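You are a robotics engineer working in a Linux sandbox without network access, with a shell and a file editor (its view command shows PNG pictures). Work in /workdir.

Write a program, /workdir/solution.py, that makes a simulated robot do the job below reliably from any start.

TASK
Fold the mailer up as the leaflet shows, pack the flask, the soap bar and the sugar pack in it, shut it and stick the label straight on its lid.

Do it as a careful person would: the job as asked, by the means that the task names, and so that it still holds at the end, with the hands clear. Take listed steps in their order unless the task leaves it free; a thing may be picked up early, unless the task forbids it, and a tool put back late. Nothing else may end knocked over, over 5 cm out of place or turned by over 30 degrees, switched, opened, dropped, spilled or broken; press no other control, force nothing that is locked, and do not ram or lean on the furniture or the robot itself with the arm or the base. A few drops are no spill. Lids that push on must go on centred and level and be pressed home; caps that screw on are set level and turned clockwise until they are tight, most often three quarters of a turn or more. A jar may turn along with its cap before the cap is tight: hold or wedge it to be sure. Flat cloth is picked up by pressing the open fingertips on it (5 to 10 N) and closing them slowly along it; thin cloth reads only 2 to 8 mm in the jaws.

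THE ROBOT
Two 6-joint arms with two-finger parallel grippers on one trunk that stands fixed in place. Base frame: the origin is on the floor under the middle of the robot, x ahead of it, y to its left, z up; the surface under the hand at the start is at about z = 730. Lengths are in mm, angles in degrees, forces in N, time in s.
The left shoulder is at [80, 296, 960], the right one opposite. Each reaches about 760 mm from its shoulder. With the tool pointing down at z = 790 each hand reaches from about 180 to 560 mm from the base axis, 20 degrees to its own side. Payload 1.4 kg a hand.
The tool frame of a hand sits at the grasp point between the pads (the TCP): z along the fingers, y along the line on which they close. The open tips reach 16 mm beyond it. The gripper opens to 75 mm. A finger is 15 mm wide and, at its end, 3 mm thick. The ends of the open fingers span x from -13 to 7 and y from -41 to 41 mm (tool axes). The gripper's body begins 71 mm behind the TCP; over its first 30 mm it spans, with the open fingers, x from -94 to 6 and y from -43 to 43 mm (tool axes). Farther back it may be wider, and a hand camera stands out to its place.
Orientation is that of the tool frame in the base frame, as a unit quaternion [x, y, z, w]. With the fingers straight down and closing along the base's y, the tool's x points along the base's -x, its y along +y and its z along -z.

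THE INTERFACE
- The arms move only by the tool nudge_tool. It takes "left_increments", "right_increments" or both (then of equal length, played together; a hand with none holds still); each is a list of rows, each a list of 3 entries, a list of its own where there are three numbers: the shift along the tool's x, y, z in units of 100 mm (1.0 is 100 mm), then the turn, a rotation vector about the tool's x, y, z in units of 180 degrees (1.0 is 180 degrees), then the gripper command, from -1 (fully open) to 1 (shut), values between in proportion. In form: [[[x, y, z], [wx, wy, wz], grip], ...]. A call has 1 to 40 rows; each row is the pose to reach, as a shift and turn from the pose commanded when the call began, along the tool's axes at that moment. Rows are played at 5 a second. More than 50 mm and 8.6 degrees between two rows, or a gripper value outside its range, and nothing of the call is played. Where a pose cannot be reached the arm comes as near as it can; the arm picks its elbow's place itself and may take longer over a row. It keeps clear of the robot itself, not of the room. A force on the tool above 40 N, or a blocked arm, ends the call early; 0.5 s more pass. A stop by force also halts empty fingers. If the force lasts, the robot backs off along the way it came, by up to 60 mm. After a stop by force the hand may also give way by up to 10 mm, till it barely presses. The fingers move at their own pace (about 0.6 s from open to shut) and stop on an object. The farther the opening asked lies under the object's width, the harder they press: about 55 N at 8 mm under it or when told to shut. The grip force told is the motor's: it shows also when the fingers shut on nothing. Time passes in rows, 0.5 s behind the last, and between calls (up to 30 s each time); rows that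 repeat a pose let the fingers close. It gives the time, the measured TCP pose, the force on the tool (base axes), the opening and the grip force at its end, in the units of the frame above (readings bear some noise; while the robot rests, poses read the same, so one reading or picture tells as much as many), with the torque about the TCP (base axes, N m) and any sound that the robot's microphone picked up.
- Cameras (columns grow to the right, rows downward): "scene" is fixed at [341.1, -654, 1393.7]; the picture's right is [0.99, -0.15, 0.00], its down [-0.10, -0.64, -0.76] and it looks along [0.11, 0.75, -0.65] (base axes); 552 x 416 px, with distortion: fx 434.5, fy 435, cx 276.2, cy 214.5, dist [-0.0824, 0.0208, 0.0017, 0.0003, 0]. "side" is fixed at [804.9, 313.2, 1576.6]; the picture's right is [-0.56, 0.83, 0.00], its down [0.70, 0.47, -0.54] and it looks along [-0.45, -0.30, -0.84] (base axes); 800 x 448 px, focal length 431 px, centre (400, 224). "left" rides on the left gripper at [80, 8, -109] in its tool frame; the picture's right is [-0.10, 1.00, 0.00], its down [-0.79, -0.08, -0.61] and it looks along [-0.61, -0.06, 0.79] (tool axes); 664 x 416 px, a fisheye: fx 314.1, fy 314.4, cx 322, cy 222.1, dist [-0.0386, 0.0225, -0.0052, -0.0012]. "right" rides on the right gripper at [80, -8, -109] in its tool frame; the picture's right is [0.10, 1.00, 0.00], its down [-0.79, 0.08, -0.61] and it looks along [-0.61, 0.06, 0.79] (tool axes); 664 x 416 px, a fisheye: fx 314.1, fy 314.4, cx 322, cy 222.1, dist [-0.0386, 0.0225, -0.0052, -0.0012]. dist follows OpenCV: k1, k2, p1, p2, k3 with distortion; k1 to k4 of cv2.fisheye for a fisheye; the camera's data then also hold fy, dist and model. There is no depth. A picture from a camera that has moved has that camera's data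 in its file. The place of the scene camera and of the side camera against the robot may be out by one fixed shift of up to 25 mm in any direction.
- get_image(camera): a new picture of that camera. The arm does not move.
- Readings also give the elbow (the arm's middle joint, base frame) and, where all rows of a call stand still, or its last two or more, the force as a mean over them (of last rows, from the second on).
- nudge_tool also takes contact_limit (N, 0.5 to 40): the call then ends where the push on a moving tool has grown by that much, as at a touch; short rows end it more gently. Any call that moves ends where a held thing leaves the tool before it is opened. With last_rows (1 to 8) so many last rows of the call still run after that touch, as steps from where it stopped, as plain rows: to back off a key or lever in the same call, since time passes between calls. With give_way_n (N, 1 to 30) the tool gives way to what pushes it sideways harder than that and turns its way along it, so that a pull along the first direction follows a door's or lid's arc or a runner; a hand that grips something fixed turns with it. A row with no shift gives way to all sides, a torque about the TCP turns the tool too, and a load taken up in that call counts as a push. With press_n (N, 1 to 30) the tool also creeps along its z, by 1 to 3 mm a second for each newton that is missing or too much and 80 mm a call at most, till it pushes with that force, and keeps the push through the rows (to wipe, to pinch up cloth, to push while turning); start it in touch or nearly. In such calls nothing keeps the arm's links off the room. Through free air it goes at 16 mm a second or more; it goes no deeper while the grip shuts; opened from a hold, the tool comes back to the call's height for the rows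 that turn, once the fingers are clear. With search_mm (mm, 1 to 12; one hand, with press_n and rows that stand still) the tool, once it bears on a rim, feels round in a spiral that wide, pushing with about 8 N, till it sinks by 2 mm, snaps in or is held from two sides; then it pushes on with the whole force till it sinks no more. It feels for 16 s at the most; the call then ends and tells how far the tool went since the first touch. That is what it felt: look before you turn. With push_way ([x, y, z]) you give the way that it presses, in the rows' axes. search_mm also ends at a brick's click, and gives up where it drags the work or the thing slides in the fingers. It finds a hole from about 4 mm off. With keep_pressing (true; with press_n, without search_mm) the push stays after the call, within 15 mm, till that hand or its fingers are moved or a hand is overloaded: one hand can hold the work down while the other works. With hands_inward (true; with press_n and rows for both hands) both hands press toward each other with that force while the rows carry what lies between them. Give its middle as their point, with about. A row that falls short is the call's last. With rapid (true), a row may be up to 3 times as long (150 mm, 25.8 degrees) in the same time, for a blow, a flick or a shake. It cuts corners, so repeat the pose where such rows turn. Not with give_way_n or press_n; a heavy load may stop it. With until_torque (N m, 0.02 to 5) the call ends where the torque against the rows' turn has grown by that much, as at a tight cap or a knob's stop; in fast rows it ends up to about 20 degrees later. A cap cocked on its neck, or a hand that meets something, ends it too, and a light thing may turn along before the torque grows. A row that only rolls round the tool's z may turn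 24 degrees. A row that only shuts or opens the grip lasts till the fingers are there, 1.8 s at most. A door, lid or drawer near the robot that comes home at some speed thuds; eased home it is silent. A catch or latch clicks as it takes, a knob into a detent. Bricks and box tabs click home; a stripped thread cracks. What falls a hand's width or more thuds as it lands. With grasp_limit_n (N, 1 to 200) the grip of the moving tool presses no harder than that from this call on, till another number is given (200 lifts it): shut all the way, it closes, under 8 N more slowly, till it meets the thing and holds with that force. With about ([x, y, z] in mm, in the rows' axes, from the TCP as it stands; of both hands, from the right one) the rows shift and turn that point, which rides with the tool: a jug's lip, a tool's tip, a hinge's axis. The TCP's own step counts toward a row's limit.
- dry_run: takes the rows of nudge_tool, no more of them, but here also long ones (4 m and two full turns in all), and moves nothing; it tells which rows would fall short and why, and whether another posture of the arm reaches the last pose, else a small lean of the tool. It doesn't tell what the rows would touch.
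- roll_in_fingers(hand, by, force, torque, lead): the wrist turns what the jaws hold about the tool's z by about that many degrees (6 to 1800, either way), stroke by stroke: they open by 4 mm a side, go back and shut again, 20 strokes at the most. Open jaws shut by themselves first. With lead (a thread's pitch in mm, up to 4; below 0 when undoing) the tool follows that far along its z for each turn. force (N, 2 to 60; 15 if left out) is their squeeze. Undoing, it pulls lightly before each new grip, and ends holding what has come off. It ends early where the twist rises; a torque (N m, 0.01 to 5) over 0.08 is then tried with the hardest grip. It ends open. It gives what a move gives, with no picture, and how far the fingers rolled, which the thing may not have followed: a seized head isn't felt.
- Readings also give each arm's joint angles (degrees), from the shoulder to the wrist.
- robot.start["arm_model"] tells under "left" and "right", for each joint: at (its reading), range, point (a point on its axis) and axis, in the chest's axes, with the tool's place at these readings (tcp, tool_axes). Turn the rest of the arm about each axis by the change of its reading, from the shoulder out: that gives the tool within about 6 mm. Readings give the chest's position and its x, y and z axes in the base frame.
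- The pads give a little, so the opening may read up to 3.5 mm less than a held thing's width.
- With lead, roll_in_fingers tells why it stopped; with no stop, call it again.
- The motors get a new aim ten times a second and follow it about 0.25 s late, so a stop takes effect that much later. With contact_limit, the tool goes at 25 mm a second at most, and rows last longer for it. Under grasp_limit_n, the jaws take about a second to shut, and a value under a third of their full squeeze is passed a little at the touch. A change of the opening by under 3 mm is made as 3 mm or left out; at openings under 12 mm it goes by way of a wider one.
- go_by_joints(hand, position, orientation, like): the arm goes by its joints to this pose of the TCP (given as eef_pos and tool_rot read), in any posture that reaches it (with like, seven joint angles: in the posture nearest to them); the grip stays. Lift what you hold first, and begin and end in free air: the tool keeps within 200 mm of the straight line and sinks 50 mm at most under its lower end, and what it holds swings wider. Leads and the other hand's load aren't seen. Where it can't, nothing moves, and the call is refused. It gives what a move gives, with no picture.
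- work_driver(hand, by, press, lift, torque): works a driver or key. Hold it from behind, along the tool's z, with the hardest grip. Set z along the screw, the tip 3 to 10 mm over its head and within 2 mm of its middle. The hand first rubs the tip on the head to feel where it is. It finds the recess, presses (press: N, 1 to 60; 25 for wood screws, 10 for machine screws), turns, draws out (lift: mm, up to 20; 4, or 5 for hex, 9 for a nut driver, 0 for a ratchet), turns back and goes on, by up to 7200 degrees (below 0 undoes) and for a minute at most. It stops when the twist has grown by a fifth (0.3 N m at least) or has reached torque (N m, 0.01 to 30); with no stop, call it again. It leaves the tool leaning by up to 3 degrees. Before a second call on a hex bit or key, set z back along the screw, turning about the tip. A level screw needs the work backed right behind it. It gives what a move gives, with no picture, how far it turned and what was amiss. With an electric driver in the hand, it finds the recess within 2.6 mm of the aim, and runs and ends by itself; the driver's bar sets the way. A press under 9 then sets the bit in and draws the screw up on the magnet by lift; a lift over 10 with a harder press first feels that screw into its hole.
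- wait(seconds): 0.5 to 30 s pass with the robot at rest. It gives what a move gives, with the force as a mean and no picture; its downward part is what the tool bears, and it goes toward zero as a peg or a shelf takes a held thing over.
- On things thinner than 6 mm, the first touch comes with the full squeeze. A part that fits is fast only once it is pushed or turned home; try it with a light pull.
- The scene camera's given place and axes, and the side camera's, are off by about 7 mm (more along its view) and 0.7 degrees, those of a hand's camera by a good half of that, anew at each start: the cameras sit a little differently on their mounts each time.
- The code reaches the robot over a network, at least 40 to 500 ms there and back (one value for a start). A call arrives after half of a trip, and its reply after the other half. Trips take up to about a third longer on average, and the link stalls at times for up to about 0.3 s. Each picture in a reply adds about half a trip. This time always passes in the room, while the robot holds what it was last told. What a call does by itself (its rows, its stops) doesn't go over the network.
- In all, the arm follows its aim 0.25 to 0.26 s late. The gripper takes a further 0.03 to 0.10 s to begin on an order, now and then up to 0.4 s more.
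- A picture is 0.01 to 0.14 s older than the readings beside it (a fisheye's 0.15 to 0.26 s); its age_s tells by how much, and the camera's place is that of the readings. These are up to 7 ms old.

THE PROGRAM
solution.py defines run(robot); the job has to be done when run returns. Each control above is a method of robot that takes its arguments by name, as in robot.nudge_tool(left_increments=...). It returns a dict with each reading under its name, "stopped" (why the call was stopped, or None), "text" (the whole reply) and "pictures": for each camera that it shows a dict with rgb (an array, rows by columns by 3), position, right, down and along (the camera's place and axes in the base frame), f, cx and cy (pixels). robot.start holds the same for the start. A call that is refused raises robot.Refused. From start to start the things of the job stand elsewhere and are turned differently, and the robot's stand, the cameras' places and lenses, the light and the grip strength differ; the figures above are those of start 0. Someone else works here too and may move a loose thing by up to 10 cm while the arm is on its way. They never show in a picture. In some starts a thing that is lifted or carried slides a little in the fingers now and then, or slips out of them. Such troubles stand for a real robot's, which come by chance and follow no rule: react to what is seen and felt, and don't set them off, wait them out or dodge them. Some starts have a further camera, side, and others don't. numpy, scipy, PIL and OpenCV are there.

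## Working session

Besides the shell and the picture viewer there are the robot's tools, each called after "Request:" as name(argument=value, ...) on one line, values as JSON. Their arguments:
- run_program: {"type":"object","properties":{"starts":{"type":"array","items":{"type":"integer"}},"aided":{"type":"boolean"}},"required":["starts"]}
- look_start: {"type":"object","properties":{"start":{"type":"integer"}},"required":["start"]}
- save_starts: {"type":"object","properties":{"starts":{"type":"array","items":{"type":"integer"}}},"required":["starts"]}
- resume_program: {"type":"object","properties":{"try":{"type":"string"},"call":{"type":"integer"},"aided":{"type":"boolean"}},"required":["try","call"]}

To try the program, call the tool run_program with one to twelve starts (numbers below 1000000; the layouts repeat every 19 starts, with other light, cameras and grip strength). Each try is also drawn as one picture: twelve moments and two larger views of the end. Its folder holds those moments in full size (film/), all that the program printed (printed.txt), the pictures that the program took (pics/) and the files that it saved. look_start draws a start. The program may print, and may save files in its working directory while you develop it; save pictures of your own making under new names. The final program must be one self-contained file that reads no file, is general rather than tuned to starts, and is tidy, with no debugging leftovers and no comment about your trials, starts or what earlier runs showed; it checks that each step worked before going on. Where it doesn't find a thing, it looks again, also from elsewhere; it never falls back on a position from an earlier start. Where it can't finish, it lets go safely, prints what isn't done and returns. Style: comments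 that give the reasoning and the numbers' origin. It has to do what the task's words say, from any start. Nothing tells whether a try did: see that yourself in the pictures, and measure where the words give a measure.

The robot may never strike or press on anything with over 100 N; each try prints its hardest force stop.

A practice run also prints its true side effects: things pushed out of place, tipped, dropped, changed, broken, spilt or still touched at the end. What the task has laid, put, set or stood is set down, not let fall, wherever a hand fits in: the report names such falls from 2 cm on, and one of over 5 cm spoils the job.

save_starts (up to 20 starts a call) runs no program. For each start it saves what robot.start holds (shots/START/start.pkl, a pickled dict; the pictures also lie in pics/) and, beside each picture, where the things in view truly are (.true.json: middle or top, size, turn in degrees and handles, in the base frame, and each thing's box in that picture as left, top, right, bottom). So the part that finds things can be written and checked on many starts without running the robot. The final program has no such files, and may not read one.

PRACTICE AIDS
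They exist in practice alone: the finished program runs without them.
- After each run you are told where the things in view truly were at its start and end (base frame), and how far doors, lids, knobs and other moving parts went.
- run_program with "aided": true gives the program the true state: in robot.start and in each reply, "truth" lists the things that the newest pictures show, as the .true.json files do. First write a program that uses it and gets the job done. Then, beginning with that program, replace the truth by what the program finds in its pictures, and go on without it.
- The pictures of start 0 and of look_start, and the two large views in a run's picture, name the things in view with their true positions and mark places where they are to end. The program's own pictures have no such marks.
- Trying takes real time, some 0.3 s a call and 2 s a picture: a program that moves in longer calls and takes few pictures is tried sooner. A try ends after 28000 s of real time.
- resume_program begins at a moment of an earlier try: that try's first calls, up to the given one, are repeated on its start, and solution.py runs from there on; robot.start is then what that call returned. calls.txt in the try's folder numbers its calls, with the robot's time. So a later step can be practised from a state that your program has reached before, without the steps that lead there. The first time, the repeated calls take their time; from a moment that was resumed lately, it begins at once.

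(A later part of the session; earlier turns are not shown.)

```bash
cd /workdir && sed -n 331,650p src/fold.py
```

```text
            self.tracker.put(site)
            self.look('scene', moved=10, changed={'back': end - 1, name: grip[1]}, spread=1.5)

    def side_pose(self, side, Y, Z, pitch):
        """The jaws astride the box's side, with their tips at this place."""
        return self.at([SIDES[side] * 100, Y, Z], upright(-90, pitch))

    def hold_back_ear(self, side):
        """Take over the back wall by this ear. The fingertips stand on the floor and keep the box from sliding."""
        def rating(pitch):
            T = self.side_pose(side, 16, 6, pitch)
            return self.rate(side, [(T @ pose([0, 0, -90]), 36), (T, 36)], self.posture(other(side)), [self.card()] * 2)

        pitch, = self.choose([(35,), (30,), (25,)], rating, f'the {side} back ear', -1)
        self.pinch(side, lambda: self.side_pose(side, 16, 6, pitch), 36, back=90, aside=-6 * SIDES[side], push=-10 * UP)
        self.let_go(other(side), 30, 40, 40)

    def hold_side(self, side):
        """Hold the box down by a side that is rolled."""
        def rating(*option):
            T = self.side_pose(side, *option)
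            return self.rate(side, [(T @ pose([0, 0, -65]), 36), (T, 36, TIP)], cards=[self.card()] * 2)

        option = self.choose([(5, 25, 30), (-5, 25, 20), (10, 30, 35)], rating, f'the rolled {side} side')
        self.park(other(side))
        self.pinch(side, lambda: self.side_pose(side, *option), 36)

    def draw_down(self, side, Y):
        """Take an ear's end higher up and push it down to the floor, which draws its wall upright."""
        (pitch,), _ = self.best([(35,), (30,), (25,), (20,), (15,)], lambda pitch: self.rate(
            side, [(self.side_pose(side, Y, 19, pitch), 26, TIP)], self.posture(other(side)), [self.card()]))
        self.go(side, self.arms[side].true_pose())
        self.go(side, self.here(side), self.side_pose(side, Y, 26, pitch), opening=[26, 26], speed=8)
        self.go(side, self.here(side), opening=[0], speed=10, grasp_limit_n=25, hold=4)
        self.go(side, self.side_pose(side, Y, 19, pitch), push=-16 * UP, hold=6)

    # ------------------------------------------------------------ rolling a side

    # The two fingertips' way, as distance from the box's middle and height. The leading one stays on the middle of the
    # inner wall, leads it over the ears and folds it down; the other gets under the outer wall and pushes it upright.
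    # They rise a little at the end, which keeps the tabs from jamming on the floor short of their slots.
    ROLL = (((183, 59), (215, 13)), ((128, 60), (160, 14)), ((118.5, 67.5), (146, 28)), ((108, 77), (134, 40)), ((87, 85), (117, 46)),
            ((71, 82), (101, 44)), ((61, 64), (102, 34)), ((66, 37), (106, 28)), ((85, 30), (106, 29)), ((99.9, 35), (100, 35)))

    def roll_path(self, side, pitch, Y):
        s, keys = SIDES[side], []
        for lead, trail in self.ROLL:
            across = np.subtract(trail, lead)
            lean = 90 - np.degrees(np.arctan2(across[0], -across[1]))
            X, Z = lead + across / 2
            keys.append((self.at([s * X, Y, Z], upright(-90, pitch, -s * lean)), float(np.linalg.norm(across))))
        return keys

    def roll(self, side):
        def rating(*option):
            keys = self.roll_path(side, *option)
            return self.rate(side, [keys[k] for k in (0, 1, 5, 7, 9)], self.posture(other(side)),
                             [None] * 3 + [self.card({side + ' outer': 90})] * 2)

        option = self.choose([(30, -5), (20, -20), (35, 5)], rating, f'the {side} side', -1)
        self.approach(side, lambda: self.roll_path(side, *option)[0][0] @ pose([0, 0, -25]), 75)
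        for T, opening in self.roll_path(side, *option):
            self.go(side, T, opening=[opening], speed=6, grasp_limit_n=200, hold=2 if opening > 5 else 5)
        for lower in (10, 18):
            if self.arms[side].width > 11.5:
                self.go(side, pose(-lower * UP) @ T, pose((12 - lower) * UP) @ T, opening=[26, 0], speed=4, hold=5)
        self.check(7.5 < self.arms[side].width < 13, f'the {side} inner wall has not come down')     # three layers of card
        self.tracker.loosen(2, side_angles(side, ROLLED), 1)

    def press_tabs(self, side, forces, clicks):
        """Push down, harder step by step, till so many tabs have clicked."""
        T = self.here(side)
        try:
            for force in forces:
                if self.clicks < clicks:
                    self.go(side, T, push=-force * UP, hold=5)
            self.go(side, self.arms[side].true_pose())
        except Stopped:     # the arm can push no harder in this posture
            self.anchor(side)

    def regrip(self, side, T, force):
        """Take a rolled side anew at T. The jaws often pass a light grip at the touch, and their friction keeps the harder one;
        they are then asked for a width instead, at 7 N for each mm under the card's."""
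        arm, opening = self.arms[side], 0
        for _ in range(4):
            self.go(side, self.here(side), T, opening=[15, 15], speed=5)
            self.go(side, T, opening=opening, grasp_limit_n=force, hold=7)
            if 4 < arm.squeeze < 1.25 * force:
                break
            opening = (opening + arm.squeeze / 7 if opening else arm.width) - force / 7

    def seat(self, side, T, clicks):
        """Hold a rolled side so loosely that the pads slide, at a push as great as their grip, and drag its tabs down."""
        for grip in (12, 8):
            if self.clicks < clicks:
                self.regrip(side, T, grip)
                self.press_tabs(side, grip + np.array([-2, 3, 7, 11]), clicks)

    def press_home(self, side, X, clicks):
        """Press on a rolled side's ridge with the shut fingers, so far from the box's middle."""
        def place(lean, bearing, Z=66):
            return self.at([SIDES[side] * X, -4, Z], rot('x', lean) @ upright(bearing))

        def rating(*option):
            return self.rate(side, [(place(*option), 0, TIP), (place(*option, 110), 0)], self.posture(other(side)), [self.card()] * 2)

        option = self.choose([(lean, bearing + turn) for turn in (0, 30, -30) for lean in (8, 15, -8, -15) for bearing in (0, 180)],
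                             rating, f'the {side} ridge')
        self.approach(side, lambda: place(*option, 110), 0)
        self.creep(side, place(*option), 36 * UP)
        self.press_tabs(side, (8, 12, 16, 20, 25), clicks)
        self.go(side, place(*option, 110))

    def close_side(self, side, clicks):
        """Roll a side while the other hand holds the box, till so many tabs have clicked. An ear whose wall leans out by over
        6 degrees holds the top strip up; a holder that has the other side's ears then draws both walls upright."""
        def stays():
            self.look(side, moved=4, changed=side_angles(side, ROLLED), spread=1, otherwise=side_angles(side, SPRUNG))
            return self.tracker.angles[side + ' outer'] > 75

        holder = other(side)
        for _ in range(6):
            try:
                self.go(holder, self.here(holder), push=-10 * UP)
                self.roll(side)
                T = self.here(side)
                self.seat(side, T, clicks)
                if self.clicks < clicks and self.tracker.angles[holder + ' outer'] < 75:
                    self.regrip(side, T, 30)        # clamps the ears meanwhile
                    for Y in (-16, 20):
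                        self.draw_down(holder, Y)
                    self.seat(side, T, clicks)
            except Failure as trouble:
                print(f'Trouble with rolling the {side} side: {trouble}')
                self.anchor(side)
            self.let_go(side, 30, 40, 45)
            for X in (97, 93, 101):
                if self.clicks < clicks and stays():
                    self.press_home(side, X, clicks)
            if self.clicks >= clicks:
                self.tracker.fix({**side_angles(side, ROLLED), 'front': 89, 'back': 89})
                return self.park(side)
        raise Failure(f'the tabs of the {side} side do not click home')

    # ------------------------------------------------------------ the lid

    def lid_pose(self, spot, heading, flip, ahead=0):
        """As pinch_pose on the lid, but with the tips at the spot and the jaws' middle this far ahead of the card."""
        return self.pinch_pose('lid', spot, heading, flip) @ pose([0, flip * ahead, -8])

    def hold_lid(self, hand):
        """Pinch across a flat wing's crease, below the reach of the tuck flap."""
        s = SIDES[hand]

        def place(height, slope, flip):
            return self.lid_pose((s * 74, height), 90 + s * (90 + slope), flip)

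        def rating(*option):
            return self.rate(hand, [(place(*option) @ pose([0, 0, -85]), 40), (place(*option), 40)], cards=[self.card()] * 2)

        option = self.choose([(160, 25, s), (168, 25, -s), (160, 15, s), (168, 40, -s)], rating, 'the lid')
        self.park(other(hand))
        self.pinch(hand, lambda: place(*option), back=85)

    # The front fingertip's way over a flap: how far beyond the crease and ahead of the lid it is (mm),
    # and its push in these two directions (N). The creases take about 0.3 and 0.1 N m.
    TUCK = ((70, 30, 0, 0), (38, 30, 0, 0), (25, 36, 0, 0), (10, 39, -2, 0), (0, 40, -4.5, 0), (-5, 40, -5.5, 0))
    WING = ((72, -18, 0, 0), (42, -18, 0, 0), (41, 11, -1.2, 2.2), (36, 23, -1.7, 2.1), (28, 32, -2, 1.8), (18, 37, -2.3, 1.2),
            (0, 40, -2.5, 0), (-20, 35, -2.2, -1.3), (-38, 35, 0, 0))

    def fold_flap(self, hand, name, grips, way, peak=None, give=0):
        """One finger pushes a flap over and the jaws slide astride the fold; closing, they bring it to the peak angle.
        A grip is the place along the crease, and the fingers' heading and flip. The lid yields forwards by `give` mm per N."""
        panel, width, depth = PANELS[name], 44, 38

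        def place(along, heading, flip, beyond, ahead, opening=width):
            slope = abs(np.tan(np.radians(heading))) if 'wing' in name else 0      # a wing is too narrow to be crossed aslant
            spot = panel.at + beyond * panel.out + (along + slope * beyond) * np.abs(panel.axis)
            return self.lid_pose(spot[:2], heading, flip, ahead - opening / 2)

        def rating(*grip):
            worth = 1 if grip[2] == SIDES[hand] else 0.35       # flipped, the wrist is nearly locked and the camera is behind the lid
            return min(worth, self.rate(hand, [(place(*grip, *way[k][:2]), width) for k in (0, 1, -1)], self.posture(other(hand)),
                                        [self.card()] * 2 + [self.card({name: 140})]))

        grip = self.choose(grips, rating, f'the {name}')
        self.approach(hand, lambda: place(*grip, *way[0][:2]), width)
        lid = panel_poses(self.tracker.M, self.tracker.angles)['lid'][:3, :3]
        more = 0        # mm; a stiff crease holds the soft arm back, so the aim runs on by what the finger lacks
        for beyond, ahead, outwards, forwards in way[1:]:
            ahead += give * max(forwards, 0)
            self.go(hand, place(*grip, beyond, ahead + more * (forwards > 0)), speed=6, push=lid @ (outwards * panel.out + forwards * UP))
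            lack = (place(*grip, beyond, ahead) - self.arms[hand].true_pose())[:3, 3] @ lid[:, 2]
            self.check(lack < 14 or not peak, f'the {name} does not give way')
            more = np.clip(more + lack, -4, 10)
        if peak:
            shut = CARD + depth * np.tan(np.radians(180 - peak))
            self.go(hand, place(*grip, -depth, shut - CARD / 2, shut), opening=[shut], speed=5, grasp_limit_n=200, hold=4)
        self.dwell()
        if peak:
            self.go(hand, place(*grip, -30, 65, 75), place(*grip, 25, 65, 75), opening=[75, 75], speed=8)
        else:
            self.go(hand, place(*grip, 20, 38), place(*grip, 60, 34), speed=8)

    def turn_tuck(self, hand):
        """A push from behind would move the soft arms sooner than this long crease, so the flap is first turned in a pinch."""
        s = SIDES[hand]

        def place(pitch, angle):
            return self.pinch_pose('tuck', (s * 50, 275), -90 - s * pitch, s, {'tuck': angle})

        def rating(pitch):
            return self.rate(hand, [(place(pitch, 0) @ pose([0, 0, -65]), 40), (place(pitch, 80), 3)], self.posture(other(hand)))

        pitch, = self.choose([(55,), (45,), (35,)], rating, 'the tuck flap')
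        self.pinch(hand, lambda: place(pitch, self.tracker.angles['tuck']))
        self.go(hand, *[place(pitch, angle) for angle in np.linspace(self.tracker.angles['tuck'], 80, 5)[1:]], speed=8)
        self.dwell()
        self.go(hand, place(pitch, 62), place(pitch, 46), speed=8)
        self.let_go(hand)
        self.look(hand, moved=4, changed={'tuck': 46})

    def fold_tuck(self, hand):
        s = SIDES[hand]
        self.fold_flap(hand, 'tuck', [(s * 50, -90 - s * pitch, s) for pitch in (40, 50, 60)], self.TUCK)
        self.look(hand, moved=4, changed={'tuck': 64, 'lid': 0}, spread=4)

    def fold_wing(self, side, give):
        s = SIDES[side]
        grips = [(Y, 90 + s * (90 + slope), flip * s) for Y, slope, flip in ((170, 10, 1), (175, 20, 1), (180, 18, -1))]
        self.fold_flap(side, side + ' wing', grips, self.WING, 160, give)
        self.look(side, moved=4, changed={side + ' wing': 96, 'lid': 0}, spread=2, otherwise={side + ' wing': 12})

    # The angles of lid and tuck flap, the hand's lean towards the front, its opening, and its push to the back and upwards (N).
    NIP = ((7, 68, 0, 54, -0.4, -1), (8, 84, -3, 54, 0, -2.6), (8, 98, -6, 54, 0.7, -4.3), (8, 110, -9, 54, 1.7, -5.4),
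           (9, 112, -9, 38, 1.6, -5.4))
    SHUT = ((19, 112, -9, 38, 0.8, -5), (32, 112, 2, 38, 1, -3.6), (45, 112, 14, 38, 1.1, -2.8), (58, 112, 26, 38, 1.2, -2.4),
            (67, 112, 34, 38, 1.2, -2.2))
    # A lid that has been down once rests at 53 degrees and no longer bears against the jaws; the push then has to aim at its hinge.
    SHUT_ANEW = ((58, 76, 14, 66, 1.4, -0.7), (56, 88, 16, 66, 3, -1), (52, 100, 18, 66, 4.4, -1.4), (50, 112, 18, 60, 5.4, -1.8),
                 (50, 112, 18, 40, 5.4, -1.8), (58, 112, 26, 40, 5.2, -1.4), (67, 112, 34, 40, 5, -1))

    def back_up(self, hand):
        """Set the shut fingers against the back wall, just under the hinge."""
        def place(lean, pitch, Y=72, Z=48):
            return self.at((SIDES[hand] * 18, Y, Z), rot('x', lean) @ upright(-90 + SIDES[hand] * 90, pitch))

        def rating(*option):
            return self.rate(hand, [(place(*option, 90, 110), 0), (place(*option), 0)], cards=[self.card()] * 2)

        option = self.choose([(lean, pitch) for lean in (-25, -15, -5) for pitch in (50, 40, 60)], rating, 'the back wall')
        self.park(other(hand))
        self.approach(hand, lambda: place(*option, 90, 110), 0)
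        self.go(hand, place(*option, 85))
        self.go(hand, place(*option, 65), speed=6, push=-1.5 * self.tracker.M[:3, 1])

    def shut(self, hand, steps):
        """Only the tuck flap's spring keeps the lid shut, so it is folded no further than it must be to pass the front wall.
        One fingertip pushes it down, the jaws nip the fold, and so they lead it into the box."""
        s = SIDES[hand]

        def jaws(pitch, lean, opening):
            """The hand's axes, and its front and back fingertip."""
            R = rot('x', lean) @ upright(-90 + s * 90, pitch)
            return R, *[[5, way * np.sign(R[1, 1]) * opening / 2, 16] for way in (-1, 1)]

        def spot(name, beyond, lid, tuck=0):
            return apply(panel_poses(np.eye(4), {'back': 90, 'lid': lid, 'tuck': tuck})[name], [0, PANELS['tuck'].at[1] + beyond, 0])

        def place(pitch, lid, tuck, lean, opening):
            R, front, _ = jaws(pitch, lean, opening)
            return self.at(spot('tuck', 36, lid, tuck), R, front)

        def pressing(pitch, lid, lean):
            R, _, back = jaws(pitch, lean, 60)
            return self.at(spot('lid', -34, lid), R, back)

        def first(pitch):
            """With no steps, the flap is in already and the lid is only pressed."""
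            angles = self.tracker.angles
            return place(pitch, angles['lid'], min(angles['tuck'], 78), 0, 54) if steps else pressing(pitch, 70, 30)

        def rating(pitch):
            return self.rate(hand, [(pose(30 * UP) @ first(pitch), 54)] + [(place(pitch, *step[:4]), 40) for step in steps[::3]],
                             self.posture(other(hand)))

        def felt(tip):
            """The lid's angle, if this fingertip rests on it."""
            _, Y, Z = apply(inv(self.tracker.M) @ self.arms[hand].true_pose(), tip) - HINGE
            return np.degrees(np.arctan2(-Y, Z))

        pitch, = self.choose([(20,), (30,), (40,), (50,)], rating, 'the lid')
        self.approach(hand, lambda: pose(30 * UP) @ first(pitch), 54)
        self.creep(hand, first(pitch), 30 * UP)
        back = jaws(pitch, 0, 54)[2]
        ahead = 0       # degrees; a stiff crease holds the soft arm back, so the aim runs on by what the lid lacks
        for lid, tuck, lean, opening, *push in steps:
            _, front, back = jaws(pitch, lean, opening)
            self.go(hand, place(pitch, lid + ahead, tuck, lean, opening), opening=[opening], speed=6,
                    push=self.tracker.M[:3, :3] @ [0, *push], point=front, grasp_limit_n=200)
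            if lid > 40 >= opening:
                ahead = np.clip(ahead + lid - felt(back), 0, 20)
        # The back fingertip takes over and presses the lid home, but not one that has slipped from the jaws: that would tip the box.
        for lid, lean, force in ((70 + ahead, 30, 2.5), (73 + ahead, -10, 3), (90, -10, 5), (90, -10, 10)):
            if felt(back) > 55:
                back = jaws(pitch, lean, 60)[2]
                self.go(hand, pressing(pitch, lid, lean), opening=[60], speed=6, push=-force * UP, point=back)
                self.park(other(hand))      # once the flap is let go, the box needs no backing
        self.dwell()
        # A wing that has landed on an item holds the lid 15 mm up. That is hard to see from above, but the finger feels it.
        for aside in (3, -3, 3, -3):
            if 68 < felt(back) < 83:
                self.go(hand, self.here(hand), push=-3 * UP, point=back)
                self.go(hand, self.here(hand), push=self.tracker.M[:3, :3] @ [aside, 0, -14], point=back, hold=8)
        reached, T = felt(back), self.arms[hand].true_pose()
        self.go(hand, T, opening=[75])
        self.go(hand, pose((TABLE + 205 - T[2, 3]) * UP) @ T, speed=10)
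        lid, tuck = (91, 88) if reached > 83 else (77, 99) if reached > 68 else (max(reached - 38, 0), 66)
        self.look(hand, 'scene', moved=8, changed={'lid': lid, 'tuck': tuck}, spread=1 if reached > 68 else 5, otherwise={'lid': 53, 'tuck': 66})
```

```bash
cd /workdir && cat src/pack.py
```

```text
# ---------------------------------------------------------------- goods and label

def nearer(T):
    """The hand on the side of this pose."""
    return HANDS[int(T[1, 3] < 0)]


class Packer(Folder):
    """The steps that find and move things."""
    margin = 22         # mm between the card and the items on the table
    aside = 430         # mm to either side within which the table is sure to bear an item
    held = None         # the thing that is being carried, the hand and its grip
    lifted = None       # the item that was picked up last
    missed = np.eye(4)  # where a thing was last looked for in vain

    # Poses of the left hand (the right one's mirror them) from which it looks over the table: x, y, height, pitch.
    # The second set is for what the first has not shown.
    OVERVIEWS = (((290, 330, 215, -12), (430, 300, 220, 5)), ((330, 180, 240, 0), (340, 450, 230, -5), (480, 400, 200, 15)))

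    def survey(self, names):
        """Find these things, wherever they are on the table."""
        x, y = self.tracker.M[:2, 3]
        pictures = [self.picture('scene')]
        for views in self.OVERVIEWS:
            for hand, s in zip(HANDS, (1, -1)):
                for ahead, aside, height, pitch in views:
                    T = pose([ahead, s * aside + y / 2, TABLE + height], upright(180, pitch))
                    if self.rate(hand, [(T, 75)], cards=[self.card()]) > 0:
                        self.travel(hand, T, 75)
                        pictures.append(self.picture(hand))
                self.park(hand)
            found = {name: find_anywhere(pictures, name, [(x + 130, y + 330), (x + 130, y - 330)]) for name in names}
            self.things.update({name: Block(T, BOUNDS[name]) for name, (score, T) in found.items() if score > 0.6})
            names = [name for name, (score, _) in found.items() if score <= 0.6]
            if not names:
                return
        raise Failure(f'the {names[0]} is not to be seen')

    def find_leaflet(self):
        """The leaflet stands close behind the blank and leans back by 35 degrees. If neither hand sees it there, it is not in the way."""
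        guess = pose(self.tracker.M[:3, 3] + [370, 0, 0], rot('z', -90))
        for hand in (nearer(guess), other(nearer(guess))):
            picture = self.peer(hand, guess[:3, 3], slants=(50, 58))
            score, T = match(picture, LEAFLET_FOOT, guess, 160, 3, np.arange(-30, 30.1, 2))
            self.park(hand)
            if score > 0.3:
                self.things['leaflet'] = Block(T @ pose(R=rot('x', 55)), ((-250, 0, -150), (250, 325, 0)))
                return

    def peer(self, hand, point, height=210, slants=(10, 30, 45)):
        """A picture of this point from so far above."""
        def place(slant, bearing):
            eye = point + height * (UP + np.tan(np.radians(slant)) * rot('z', bearing)[:, 0])
            # Pitched so, the camera sees the point between the fingertips and the picture's edge.
            return pose(eye, upright(bearing, slant - 20)) @ pose([-80, 0, 109])

        def rating(*option):
            T = place(*option)
            return min(self.rate(hand, [(T, 75)]), self.spare(self.posture(hand, T, 75), card=card) / 15)

        card = self.card()
        option = self.choose([(slant, bearing) for slant in slants for bearing in (180, 140, 220, 100, 260)], rating, 'a view')
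        self.park(other(hand))
        with contextlib.suppress(Stopped):      # a view from a little short of the place will do
            self.travel(hand, place(*option), None if self.held and self.held[1] == hand else 75)
        return self.picture(hand)

    def locate(self, name):
        """Have a close look at a thing, which may have been moved by 100 mm. Glare can hide it from one view,
        so each look is from elsewhere; after two in vain the whole table is searched."""
        for k, slants in enumerate(((10, 30, 45), (35, 45), (20, 30, 45), (45, 35), (0, 20, 40))):
            thing = self.things[name]
            picture = self.peer(nearer(thing.T), thing.T[:3, 3], slants=slants)
            score, T = find(picture, LOOKS[name], thing.T, 130)
            if score > (0.35 if near(T, thing.T, 12, 8) else 0.55):
                moved, thing.T = gap(thing.T, T)[0], square_up(picture, T) if name == 'label' else T
                if moved < 30:
                    return
            elif k % 2:
                self.survey([name])
        raise Failure(f'the {name} cannot be made out')

    def verify(self, hand, name):
        """Make sure that a thing is still there, now that the hand has come to it. If it was missed
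        at this very place before and has been found there again, it is the hand's shadow that hides it."""
        thing, missed = self.things[name], self.missed
        score, T = match(self.picture(hand), LOOKS[name], thing.T, 30, 2, np.arange(-16, 16.1, 4))
        if score < 0.2 or not near(T, thing.T, 14, 10):
            self.missed = thing.T
            self.check(near(missed, thing.T, 8, 6), f'the {name} is no longer where it was')

    # ------------------------------------------------------------ sliding

    def drag(self, hand, place, force=6):
        """Press two fingertips on an item at place(0) and draw it to place(1).
        They hold twice as well as table or card (friction 0.7 against 0.35)."""
        way = unit(place(1)[:3, 3] - place(0)[:3, 3])
        self.creep(hand, place(0), 36 * UP)
        self.go(hand, place(0), push=-force * UP)
        self.go(hand, *map(place, (0.25, 0.5, 0.75, 1)), speed=8, push=force * (0.3 * way - UP))
        for _ in range(2):      # the joints' friction may hold the hand back by 10 mm
            lack = (place(1) - self.arms[hand].true_pose())[:3, 3] @ way
            if lack > 4:
                self.go(hand, pose(min(lack, 10) * way) @ self.here(hand), speed=8, push=force * (0.3 * way - UP))
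        self.go(hand, place(1))

    def slide(self, name, goal):
        """Move an item over the table."""
        def place(bearing, pitch, t):
            return between(T, goal, t) @ pose([-3, 0, 0], upright(bearing, pitch)) @ pose([-5 * np.sign(pitch), 0, -16])

        def rating(hand, *touch):
            keys = [(place(*touch, t), opening, TIP) for t in (0, 1)] + [(pose(50 * UP) @ place(*touch, t), opening) for t in (0, 1)]
            return self.rate(hand, keys, cards=[card] * 4, but=[name])

        T, card, opening = self.things[name].T, self.card(), 24
        hand, *touch = self.choose([(hand, bearing, pitch) for pitch in (0, 25, 45, -20) for hand in (nearer(T), other(nearer(T)))
                                    for bearing in range(-90, 270, 45)], rating, f'the {name}')
        self.park(other(hand))
        self.travel(hand, pose(50 * UP) @ place(*touch, 0), opening)
        self.verify(hand, name)
        self.drag(hand, lambda t: place(*touch, t))
        self.go(hand, pose(50 * UP) @ place(*touch, 1))

    def sweep(self, site):
        """The mailer's poses on its way to the site: straight, or round a corner if the feeder is in the way."""
        M = self.tracker.M
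        shift = site[:3, 3] - M[:3, 3]
        ways = [[between(A, B, t) for A, B in ((M, corner), (corner, site)) for t in (0.5, 1)]
                for corner in (between(M, site, 0.5), pose(shift * [0, 1, 0]) @ M, pose(shift) @ M, pose(-shift) @ site)]
        return self.best(ways, lambda *way: min(map(self.clearance, way[:-1])) / 4)[0]

    def shift(self, site):
        """Draw the mailer to the site by a panel that stands."""
        self.clear_way(self.sweep(site))
        if not near(self.tracker.M, site, 7, 2.5):
            move = site @ inv(self.tracker.M)
            hand = self.hold_front(HANDS, (30, 65), move) if self.tracker.angles['front'] > 66 else self.hold_ear(move)
            self.go(hand, *[M @ inv(self.tracker.M) @ self.here(hand) for M in self.sweep(site)], speed=8)
            self.tracker.put(site)
            self.let_go(hand)
            self.look(hand, 'scene', moved=8)

    def work_area(self, sites):
        """The card's points as the mailer passes these poses. While its sides are open, the hands need the whole flat blank's room."""
        angles = self.tracker.angles if self.tracker.angles['left outer'] > 80 else {}
        return np.vstack([card_points(M, angles) for M in sites])

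    def clear_way(self, sites):
        """Slide aside the items that lie where the mailer is to go."""
        self.clear(self.work_area(sites), ITEMS)

    def clear(self, area, names):
        for name in 3 * names:
            if name in self.things and self.things[name].distance(area).min() < self.margin:
                self.locate(name)
                if self.things[name].distance(area).min() < self.margin:
                    self.set_aside(name, area, names)

    def set_aside(self, name, area, movable, suits=lambda goal: 1):
        """Slide an item, by the shortest free way, to a place that lies off this area and suits.
        Where there is none, the other movable items make room first."""
        thing, card, tree = self.things[name], self.card(), cKDTree(area)
        movable = tuple(one for one in movable if one != name)

        def room(T, but):
            points = apply(T, thing.skin())
            return min(card.query(points, distance_upper_bound=60)[0].min(),
                       *[one.distance(points).min() for key, one in self.things.items() if key not in (name, *but)])

        def rating(goal, but=()):
            score = (tree.query(apply(goal, thing.skin()), distance_upper_bound=90)[0].min() - self.margin - 6) / 15
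            if score > 0:
                score = min(score, (room(goal, but) - 12) / 8)
            if score < 0 or min(room(T, but) for T in way(goal)) < min(room(thing.T, but) - 2, 8):
                return -1
            return min(score, suits(goal))

        def way(goal):
            return [between(thing.T, goal, t) for t in np.linspace(0.1, 1, 10)]

        x, y = thing.T[:2, 3]
        goals = [pose(thing.T[:3, 3] + length * rot('z', heading)[:, 0], rot('z', turn) @ thing.T[:3, :3])
                 for length in range(30, 260, 25) for turn in (0, 35, -35, 70, -70) for heading in range(0, 360, 20)]
        goals = [(T,) for T in goals if min(x - 5, 290) < T[0, 3] < 570 and 130 < T[1, 3] * np.sign(y) < self.aside]      # within reach
        (goal,), score = self.best(goals, rating)
        if score < 0:
            goal, = self.choose(goals, lambda T: rating(T, movable), f'a free place for the {name}')
            self.clear(np.vstack([area] + [apply(T, thing.skin()) for T in way(goal)[2:]]), movable)
        self.slide(name, goal)
        thing.T = goal
        self.locate(name)

    # ------------------------------------------------------------ packing

    # Where each item goes in the box (X, Y), and how far it leans as it is set down: the fingers
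    # thicken by 20 degrees towards the hand and would else meet the side walls.
    BERTHS = {'soap bar': (54, 10, -15), 'sugar pack': (-53, 10, 15), 'flask': (0, 5, 0)}
    # From which end the hand comes, and how far it is pitched to keep its body off the standing lid.
    GRIPS = ((1, 33), (-1, 33), (1, 40), (-1, 40))

    @staticmethod
    def grip(way, pitch):
        """The hand's pose in an item's frame, with the jaws across its width."""
        return pose([0, 0, -9], upright(90 + 90 * way, pitch)) @ pose([0, 0, -11])

    def berth(self, name, way, pitch):
        (X, Y, lean), (_, half, height) = self.BERTHS[name], np.abs(BOUNDS[name][0])
        item = pose([X, Y, CARD + abs(sin(lean)) * half], rot('y', lean) @ rot('z', 90 * way)) @ pose(height * UP)
        return self.tracker.M @ item @ self.grip(way, pitch)

    def rate_grip(self, name, T, card, *grip):
        T = T @ self.grip(*grip)
        fingers = apply(T, both(ROUGH_FINGER, 70))
        return min(self.rate(nearer(T), [(T, 70), (pose(60 * UP) @ T, 70)], cards=[card] * 2, but=[name]),
                   card.query(fingers, distance_upper_bound=30)[0].min() / 10 - 1, (fingers[:, 0].min() - STAND[0]) / 16 - 1)

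    def rate_berth(self, hand, name, *grip):
        return self.rate(hand, [(self.berth(name, *grip), 50)], but=ITEMS)

    def take(self, name):
        """Pick an item up, after sliding it to a better place if need be."""
        def ease(T):
            return max(self.rate_grip(name, T, card, *grip) for grip in self.GRIPS) - 0.15

        card = self.card()
        self.locate(name)
        for _ in range(3):
            if ease(self.things[name].T) < 0:
                self.set_aside(name, self.work_area([self.tracker.M]), ITEMS, ease)
        thing = self.things[name]
        hand = nearer(thing.T)
        grip = self.choose(self.GRIPS, lambda *grip: min(self.rate_grip(name, thing.T, card, *grip), self.rate_berth(hand, name, *grip)),
                           f'the {name}')
        arm, T = self.arms[hand], thing.T @ self.grip(*grip)
        self.travel(hand, pose(60 * UP) @ T, 70)
        self.verify(hand, name)
        self.creep(hand, T, 40 * UP)
        self.go(hand, T, opening=0, grasp_limit_n=10, hold=8)       # gentle enough for a light carton
        self.check(abs(arm.width - 2 * thing.high[1]) < 5, f'the {name} is not properly in the jaws')
        arm.load, self.held, self.lifted = apply(inv(self.grip(*grip)), thing.skin()), (name, hand, grip), name
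        self.go(hand, pose(50 * UP) @ T, speed=10)

    def unload(self):
        self.held = None
        for arm in self.arms.values():
            arm.load = np.zeros((0, 3))

    def put_back(self):
        """Set the item that is being carried down where it was taken, unless it has slipped out."""
        name, hand, grip = self.held
        if self.arms[hand].width > 35 and self.arms[hand].squeeze > 3:
            T = self.things[name].T @ self.grip(*grip)
            self.travel(hand, pose(50 * UP) @ T)
            self.go(hand, T, speed=8)
            self.unload()
            self.let_go(hand, 70)
        self.unload()

    def find_in_box(self, hand, name):
        """How far right of the box's middle an item lies, or None if it does not lie in the box."""
        middle = self.tracker.M @ pose([0, 0, CARD - BOUNDS[name][0][2]])
        for slants in ((15, 25, 35), (30, 40)):
            score, T = find(self.peer(hand, middle[:3, 3], 240, slants), LOOKS[name], middle, 90, CARD_COLOUR)
            X, Y, _ = apply(inv(middle), T[:3, 3])
            if score > 0.4 and abs(X) < 82 and abs(Y) < 42:
                return X
        return None

    def pack(self, name):
        """Put an item into the box. One that has slipped out of the jaws may have landed there."""
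        hand = nearer(self.things[name].T)
        if self.lifted != name or self.find_in_box(hand, name) is None:
            self.take(name)
            self.set_in(*self.held)
            self.check(self.find_in_box(hand, name) is not None, f'the {name} does not lie in the box')
        del self.things[name]

    def make_room(self, hand, name):
        """Part the middle item's neighbours with the empty jaws: a finger that came down on one would tip it over."""
        def place(*offset):
            return pose(self.tracker.M[:3, :3] @ offset) @ self.berth(name, *grip)

        grip = self.choose(self.GRIPS, lambda *grip: self.rate_berth(hand, name, *grip), f'the place for the {name}')
        self.park(other(hand))
        self.approach(hand, lambda: place(0, -5, 85), 10)
        T = place(0, 10, 0)     # the fingers meet the neighbours at their middles, and so do not turn them
        self.creep(hand, T, 0.6 * (place(0, -5, 85) - T)[:3, 3])
        self.go(hand, T, T, T, opening=[58, 58, 45], speed=6)
        self.go(hand, place(0, -15, 85), speed=12)

    def set_in(self, name, hand, grip):
        arm, X = self.arms[hand], self.BERTHS[name][0]

        def above(Y, share=1.0):
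            return share * self.tracker.M[:3, :3] @ [-X / 3, Y, 85]

        self.approach(hand, lambda: pose(above(-5)) @ self.berth(name, *grip))
        T = self.berth(name, *grip)
        self.creep(hand, T, above(-5, 0.6))
        self.check(arm.width > 35, f'the {name} has slipped out of the jaws')
        self.unload()
        self.go(hand, T, push=-2 * UP)
        T = pose(6 * self.tracker.M[:3, 1]) @ T
        self.go(hand, T, speed=3)
        self.go(hand, T, opening=arm.width + 7, hold=4)
        self.go(hand, pose(above(-25)) @ T, speed=12)
        self.look(hand, moved=4)

    def draw_in(self, name):
        """The outer items have been parted to about 61 mm from the middle, and from 59 mm on a wing lands on them.
        So they are drawn back till they touch the middle one, at 45 mm."""
        def place(pitch, t, over=0):
            spot = X + t * (44 * np.sign(X) - X), self.BERTHS[name][1] + 3 - over / 4, CARD - BOUNDS[name][0][2] + over
            return self.at(spot, upright(-90, pitch), (5, 0, 16))

        def rating(hand, pitch):
            return self.rate(hand, [(place(pitch, 0), 24, TIP), (place(pitch, 1, 75), 24)])

        hand = nearer(self.tracker.M)
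        X = self.find_in_box(hand, name)
        if X is None:       # it was seen there after packing; if it is in the way, the lid will tell
            print(f'The {name} cannot be made out in the box and is left as it lies.')
        elif abs(X) > 52:
            hand, pitch = self.choose([(one, pitch) for one in (hand, other(hand)) for pitch in (33, 40)], rating, f'the packed {name}')
            self.park(other(hand))
            self.approach(hand, lambda: place(pitch, 1, 75), 24)
            self.drag(hand, lambda t: place(pitch, t))
            self.go(hand, place(pitch, 1, 75), speed=12)
            self.look(hand, moved=4)

    # ------------------------------------------------------------ the label

    LABEL_SPOT = np.array([12, 3, 64.0])        # the leaflet has it a little right of the lid's middle
    # The camera's side, and the hand's lean to the front and pitch. The more it leans, the less the label is bent.
    LABEL_GRIPS = [(bearing, lean, pitch) for lean in (50, 42, 35, 28, 23) for bearing, pitch in ((0, 0), (180, 0), (180, -30), (180, -44))]

    @staticmethod
    def lower_tip(grip, opening):
        bearing, _, pitch = grip
        return np.array([5 * np.sign(pitch), cos(bearing) * opening / 2, 16])

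    def peeling_path(self, grip):
        """The hand's poses and openings. The lower fingertip gets under the half of the label that stands out from the feeder, and
        lifts it about the peel bar (at Y = -2) into the pads' plane. Jaws that closed on it as it lies would wring it off the bar."""
        bearing, lean, pitch = grip
        L, R, wide = self.things['label'].T, rot('x', lean) @ upright(bearing, pitch), min(31 / sin(lean), 75)
        steps = (-35, -18, wide), (-16, -18, wide), (-15, -2, 20), (-8, 5.5, 0)
        return [(L @ pose([0, Y, Z], R) @ pose(-self.lower_tip(grip, opening)), opening) for Y, Z, opening in steps]

    def laying_pose(self, grip, Y, Z, opening=0, lean=45):
        """The lower fingertip this far from where it holds the laid label."""
        bearing, _, pitch = grip
        R = rot('x', min(lean, 45 - abs(pitch) / 4)) @ upright(bearing, pitch)
        return self.at(self.LABEL_SPOT + [0, Y - 12, Z], R, self.lower_tip(grip, opening))

    def pinning_pose(self, grip, opening):
        """The hand leaning back a little, so that the upper fingertip stands on the laid label."""
        return self.laying_pose(grip, -opening * cos(8), opening * sin(8), opening, -8)

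    def choose_label_grip(self):
        def rating(*grip):
            keys = self.peeling_path(grip)
            keys += [(pose(60 * UP) @ T, opening) for T, opening in keys[::3]]
            keys += [(self.laying_pose(grip, 7, 70), 0), (self.laying_pose(grip, 0, 3), 0),
                     (self.pinning_pose(grip, 0), 0), (self.pinning_pose(grip, 45), 45)]
            return self.rate(nearer(self.things['label'].T), keys, cards=[card] * len(keys), but=['label'])

        card = self.card()
        return self.choose(self.LABEL_GRIPS, rating, 'the label')

    def take_label(self):
        """Pinch the label's free edge and peel it off the feeder."""
        self.locate('label')
        L, grip = self.things['label'].T, self.choose_label_grip()
        hand, (path, openings) = nearer(L), zip(*self.peeling_path(grip))
        self.travel(hand, pose(60 * UP) @ path[0], openings[0])
        self.verify(hand, 'label')
        self.creep(hand, path[0], 30 * UP)
        self.go(hand, *path, opening=openings, speed=3, grasp_limit_n=200, hold=4)
        self.go(hand, pose(28 * UP - 18 * L[:3, 1]) @ path[-1], speed=4)
        self.held = 'label', hand, grip
        self.go(hand, pose(60 * UP) @ path[-1])

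    def lay_label(self, hand, grip):
        """Let the far edge touch first and lower the label on to the lid. It sticks to the lower finger and
        would swing about on it, so the upper one pins it down before the jaws open."""
        self.approach(hand, lambda: self.laying_pose(grip, 7, 70))
        self.creep(hand, self.laying_pose(grip, 7, 25), 30 * UP)
        self.go(hand, self.laying_pose(grip, 2, 12), self.laying_pose(grip, 0, 4), speed=4)
        self.unload()
        self.go(hand, self.laying_pose(grip, 0, 3), push=-2.5 * UP)
        self.go(hand, self.laying_pose(grip, 0, 2, 0, 20), self.pinning_pose(grip, 0), push=-4 * UP, speed=6)
        for opening in (0, 45):
            self.go(hand, self.pinning_pose(grip, opening), opening=[opening], push=-7 * UP, speed=4, hold=4)
        self.go(hand, self.here(hand))
        self.go(hand, self.laying_pose(grip, -45, 30, 45, 15), speed=8)

    def find_label(self, hand):
        """The label's pose on the lid."""
        for slants in ((10, 30, 45), (35, 45)):
            picture = self.peer(hand, apply(self.tracker.M, self.LABEL_SPOT), 190, slants)
            self.look(hand)
            score, T = find(picture, LOOKS['label'][1:], self.tracker.M @ pose(self.LABEL_SPOT), 60, CARD_COLOUR)
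            if score > 0.7:
                return square_up(picture, T)
        raise Failure('the label is not to be seen on the lid')

    def press_label(self, L):
        """Press the label down all over, a fingertip's width at a time. Rubbing would drag the box along."""
        spots = [(X * way, Y) for Y, way in ((0, 1), (-16, -1), (16, 1)) for X in (0, 17, 34, -17, -34)]

        def place(bearing, pitch, spot):
            return L @ pose([*spot, 0], upright(bearing, pitch)) @ pose([-5 * np.sign(pitch), 0, -16])

        def rating(hand, *touch):
            corners = [place(*touch, (X, Y)) for X in (-34, 34) for Y in (-16, 16)]
            return self.rate(hand, [(T, 0, TIP) for T in corners] + [(pose(30 * UP) @ T, 0) for T in corners])

        hand, *touch = self.choose([(hand, bearing, pitch) for pitch in (0, 20, 40) for hand in (nearer(L), other(nearer(L)))
                                    for bearing in (-90, 0, 180, 90)], rating, 'the laid label')
        self.park(other(hand))
        self.travel(hand, pose(30 * UP) @ place(*touch, spots[0]), 0)
        for spot in spots:
            T = place(*touch, spot)
            self.go(hand, pose(15 * UP) @ T, T, speed=8)
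            self.go(hand, T, push=-7 * UP)
            self.go(hand, T, pose(15 * UP) @ T, speed=5)
```

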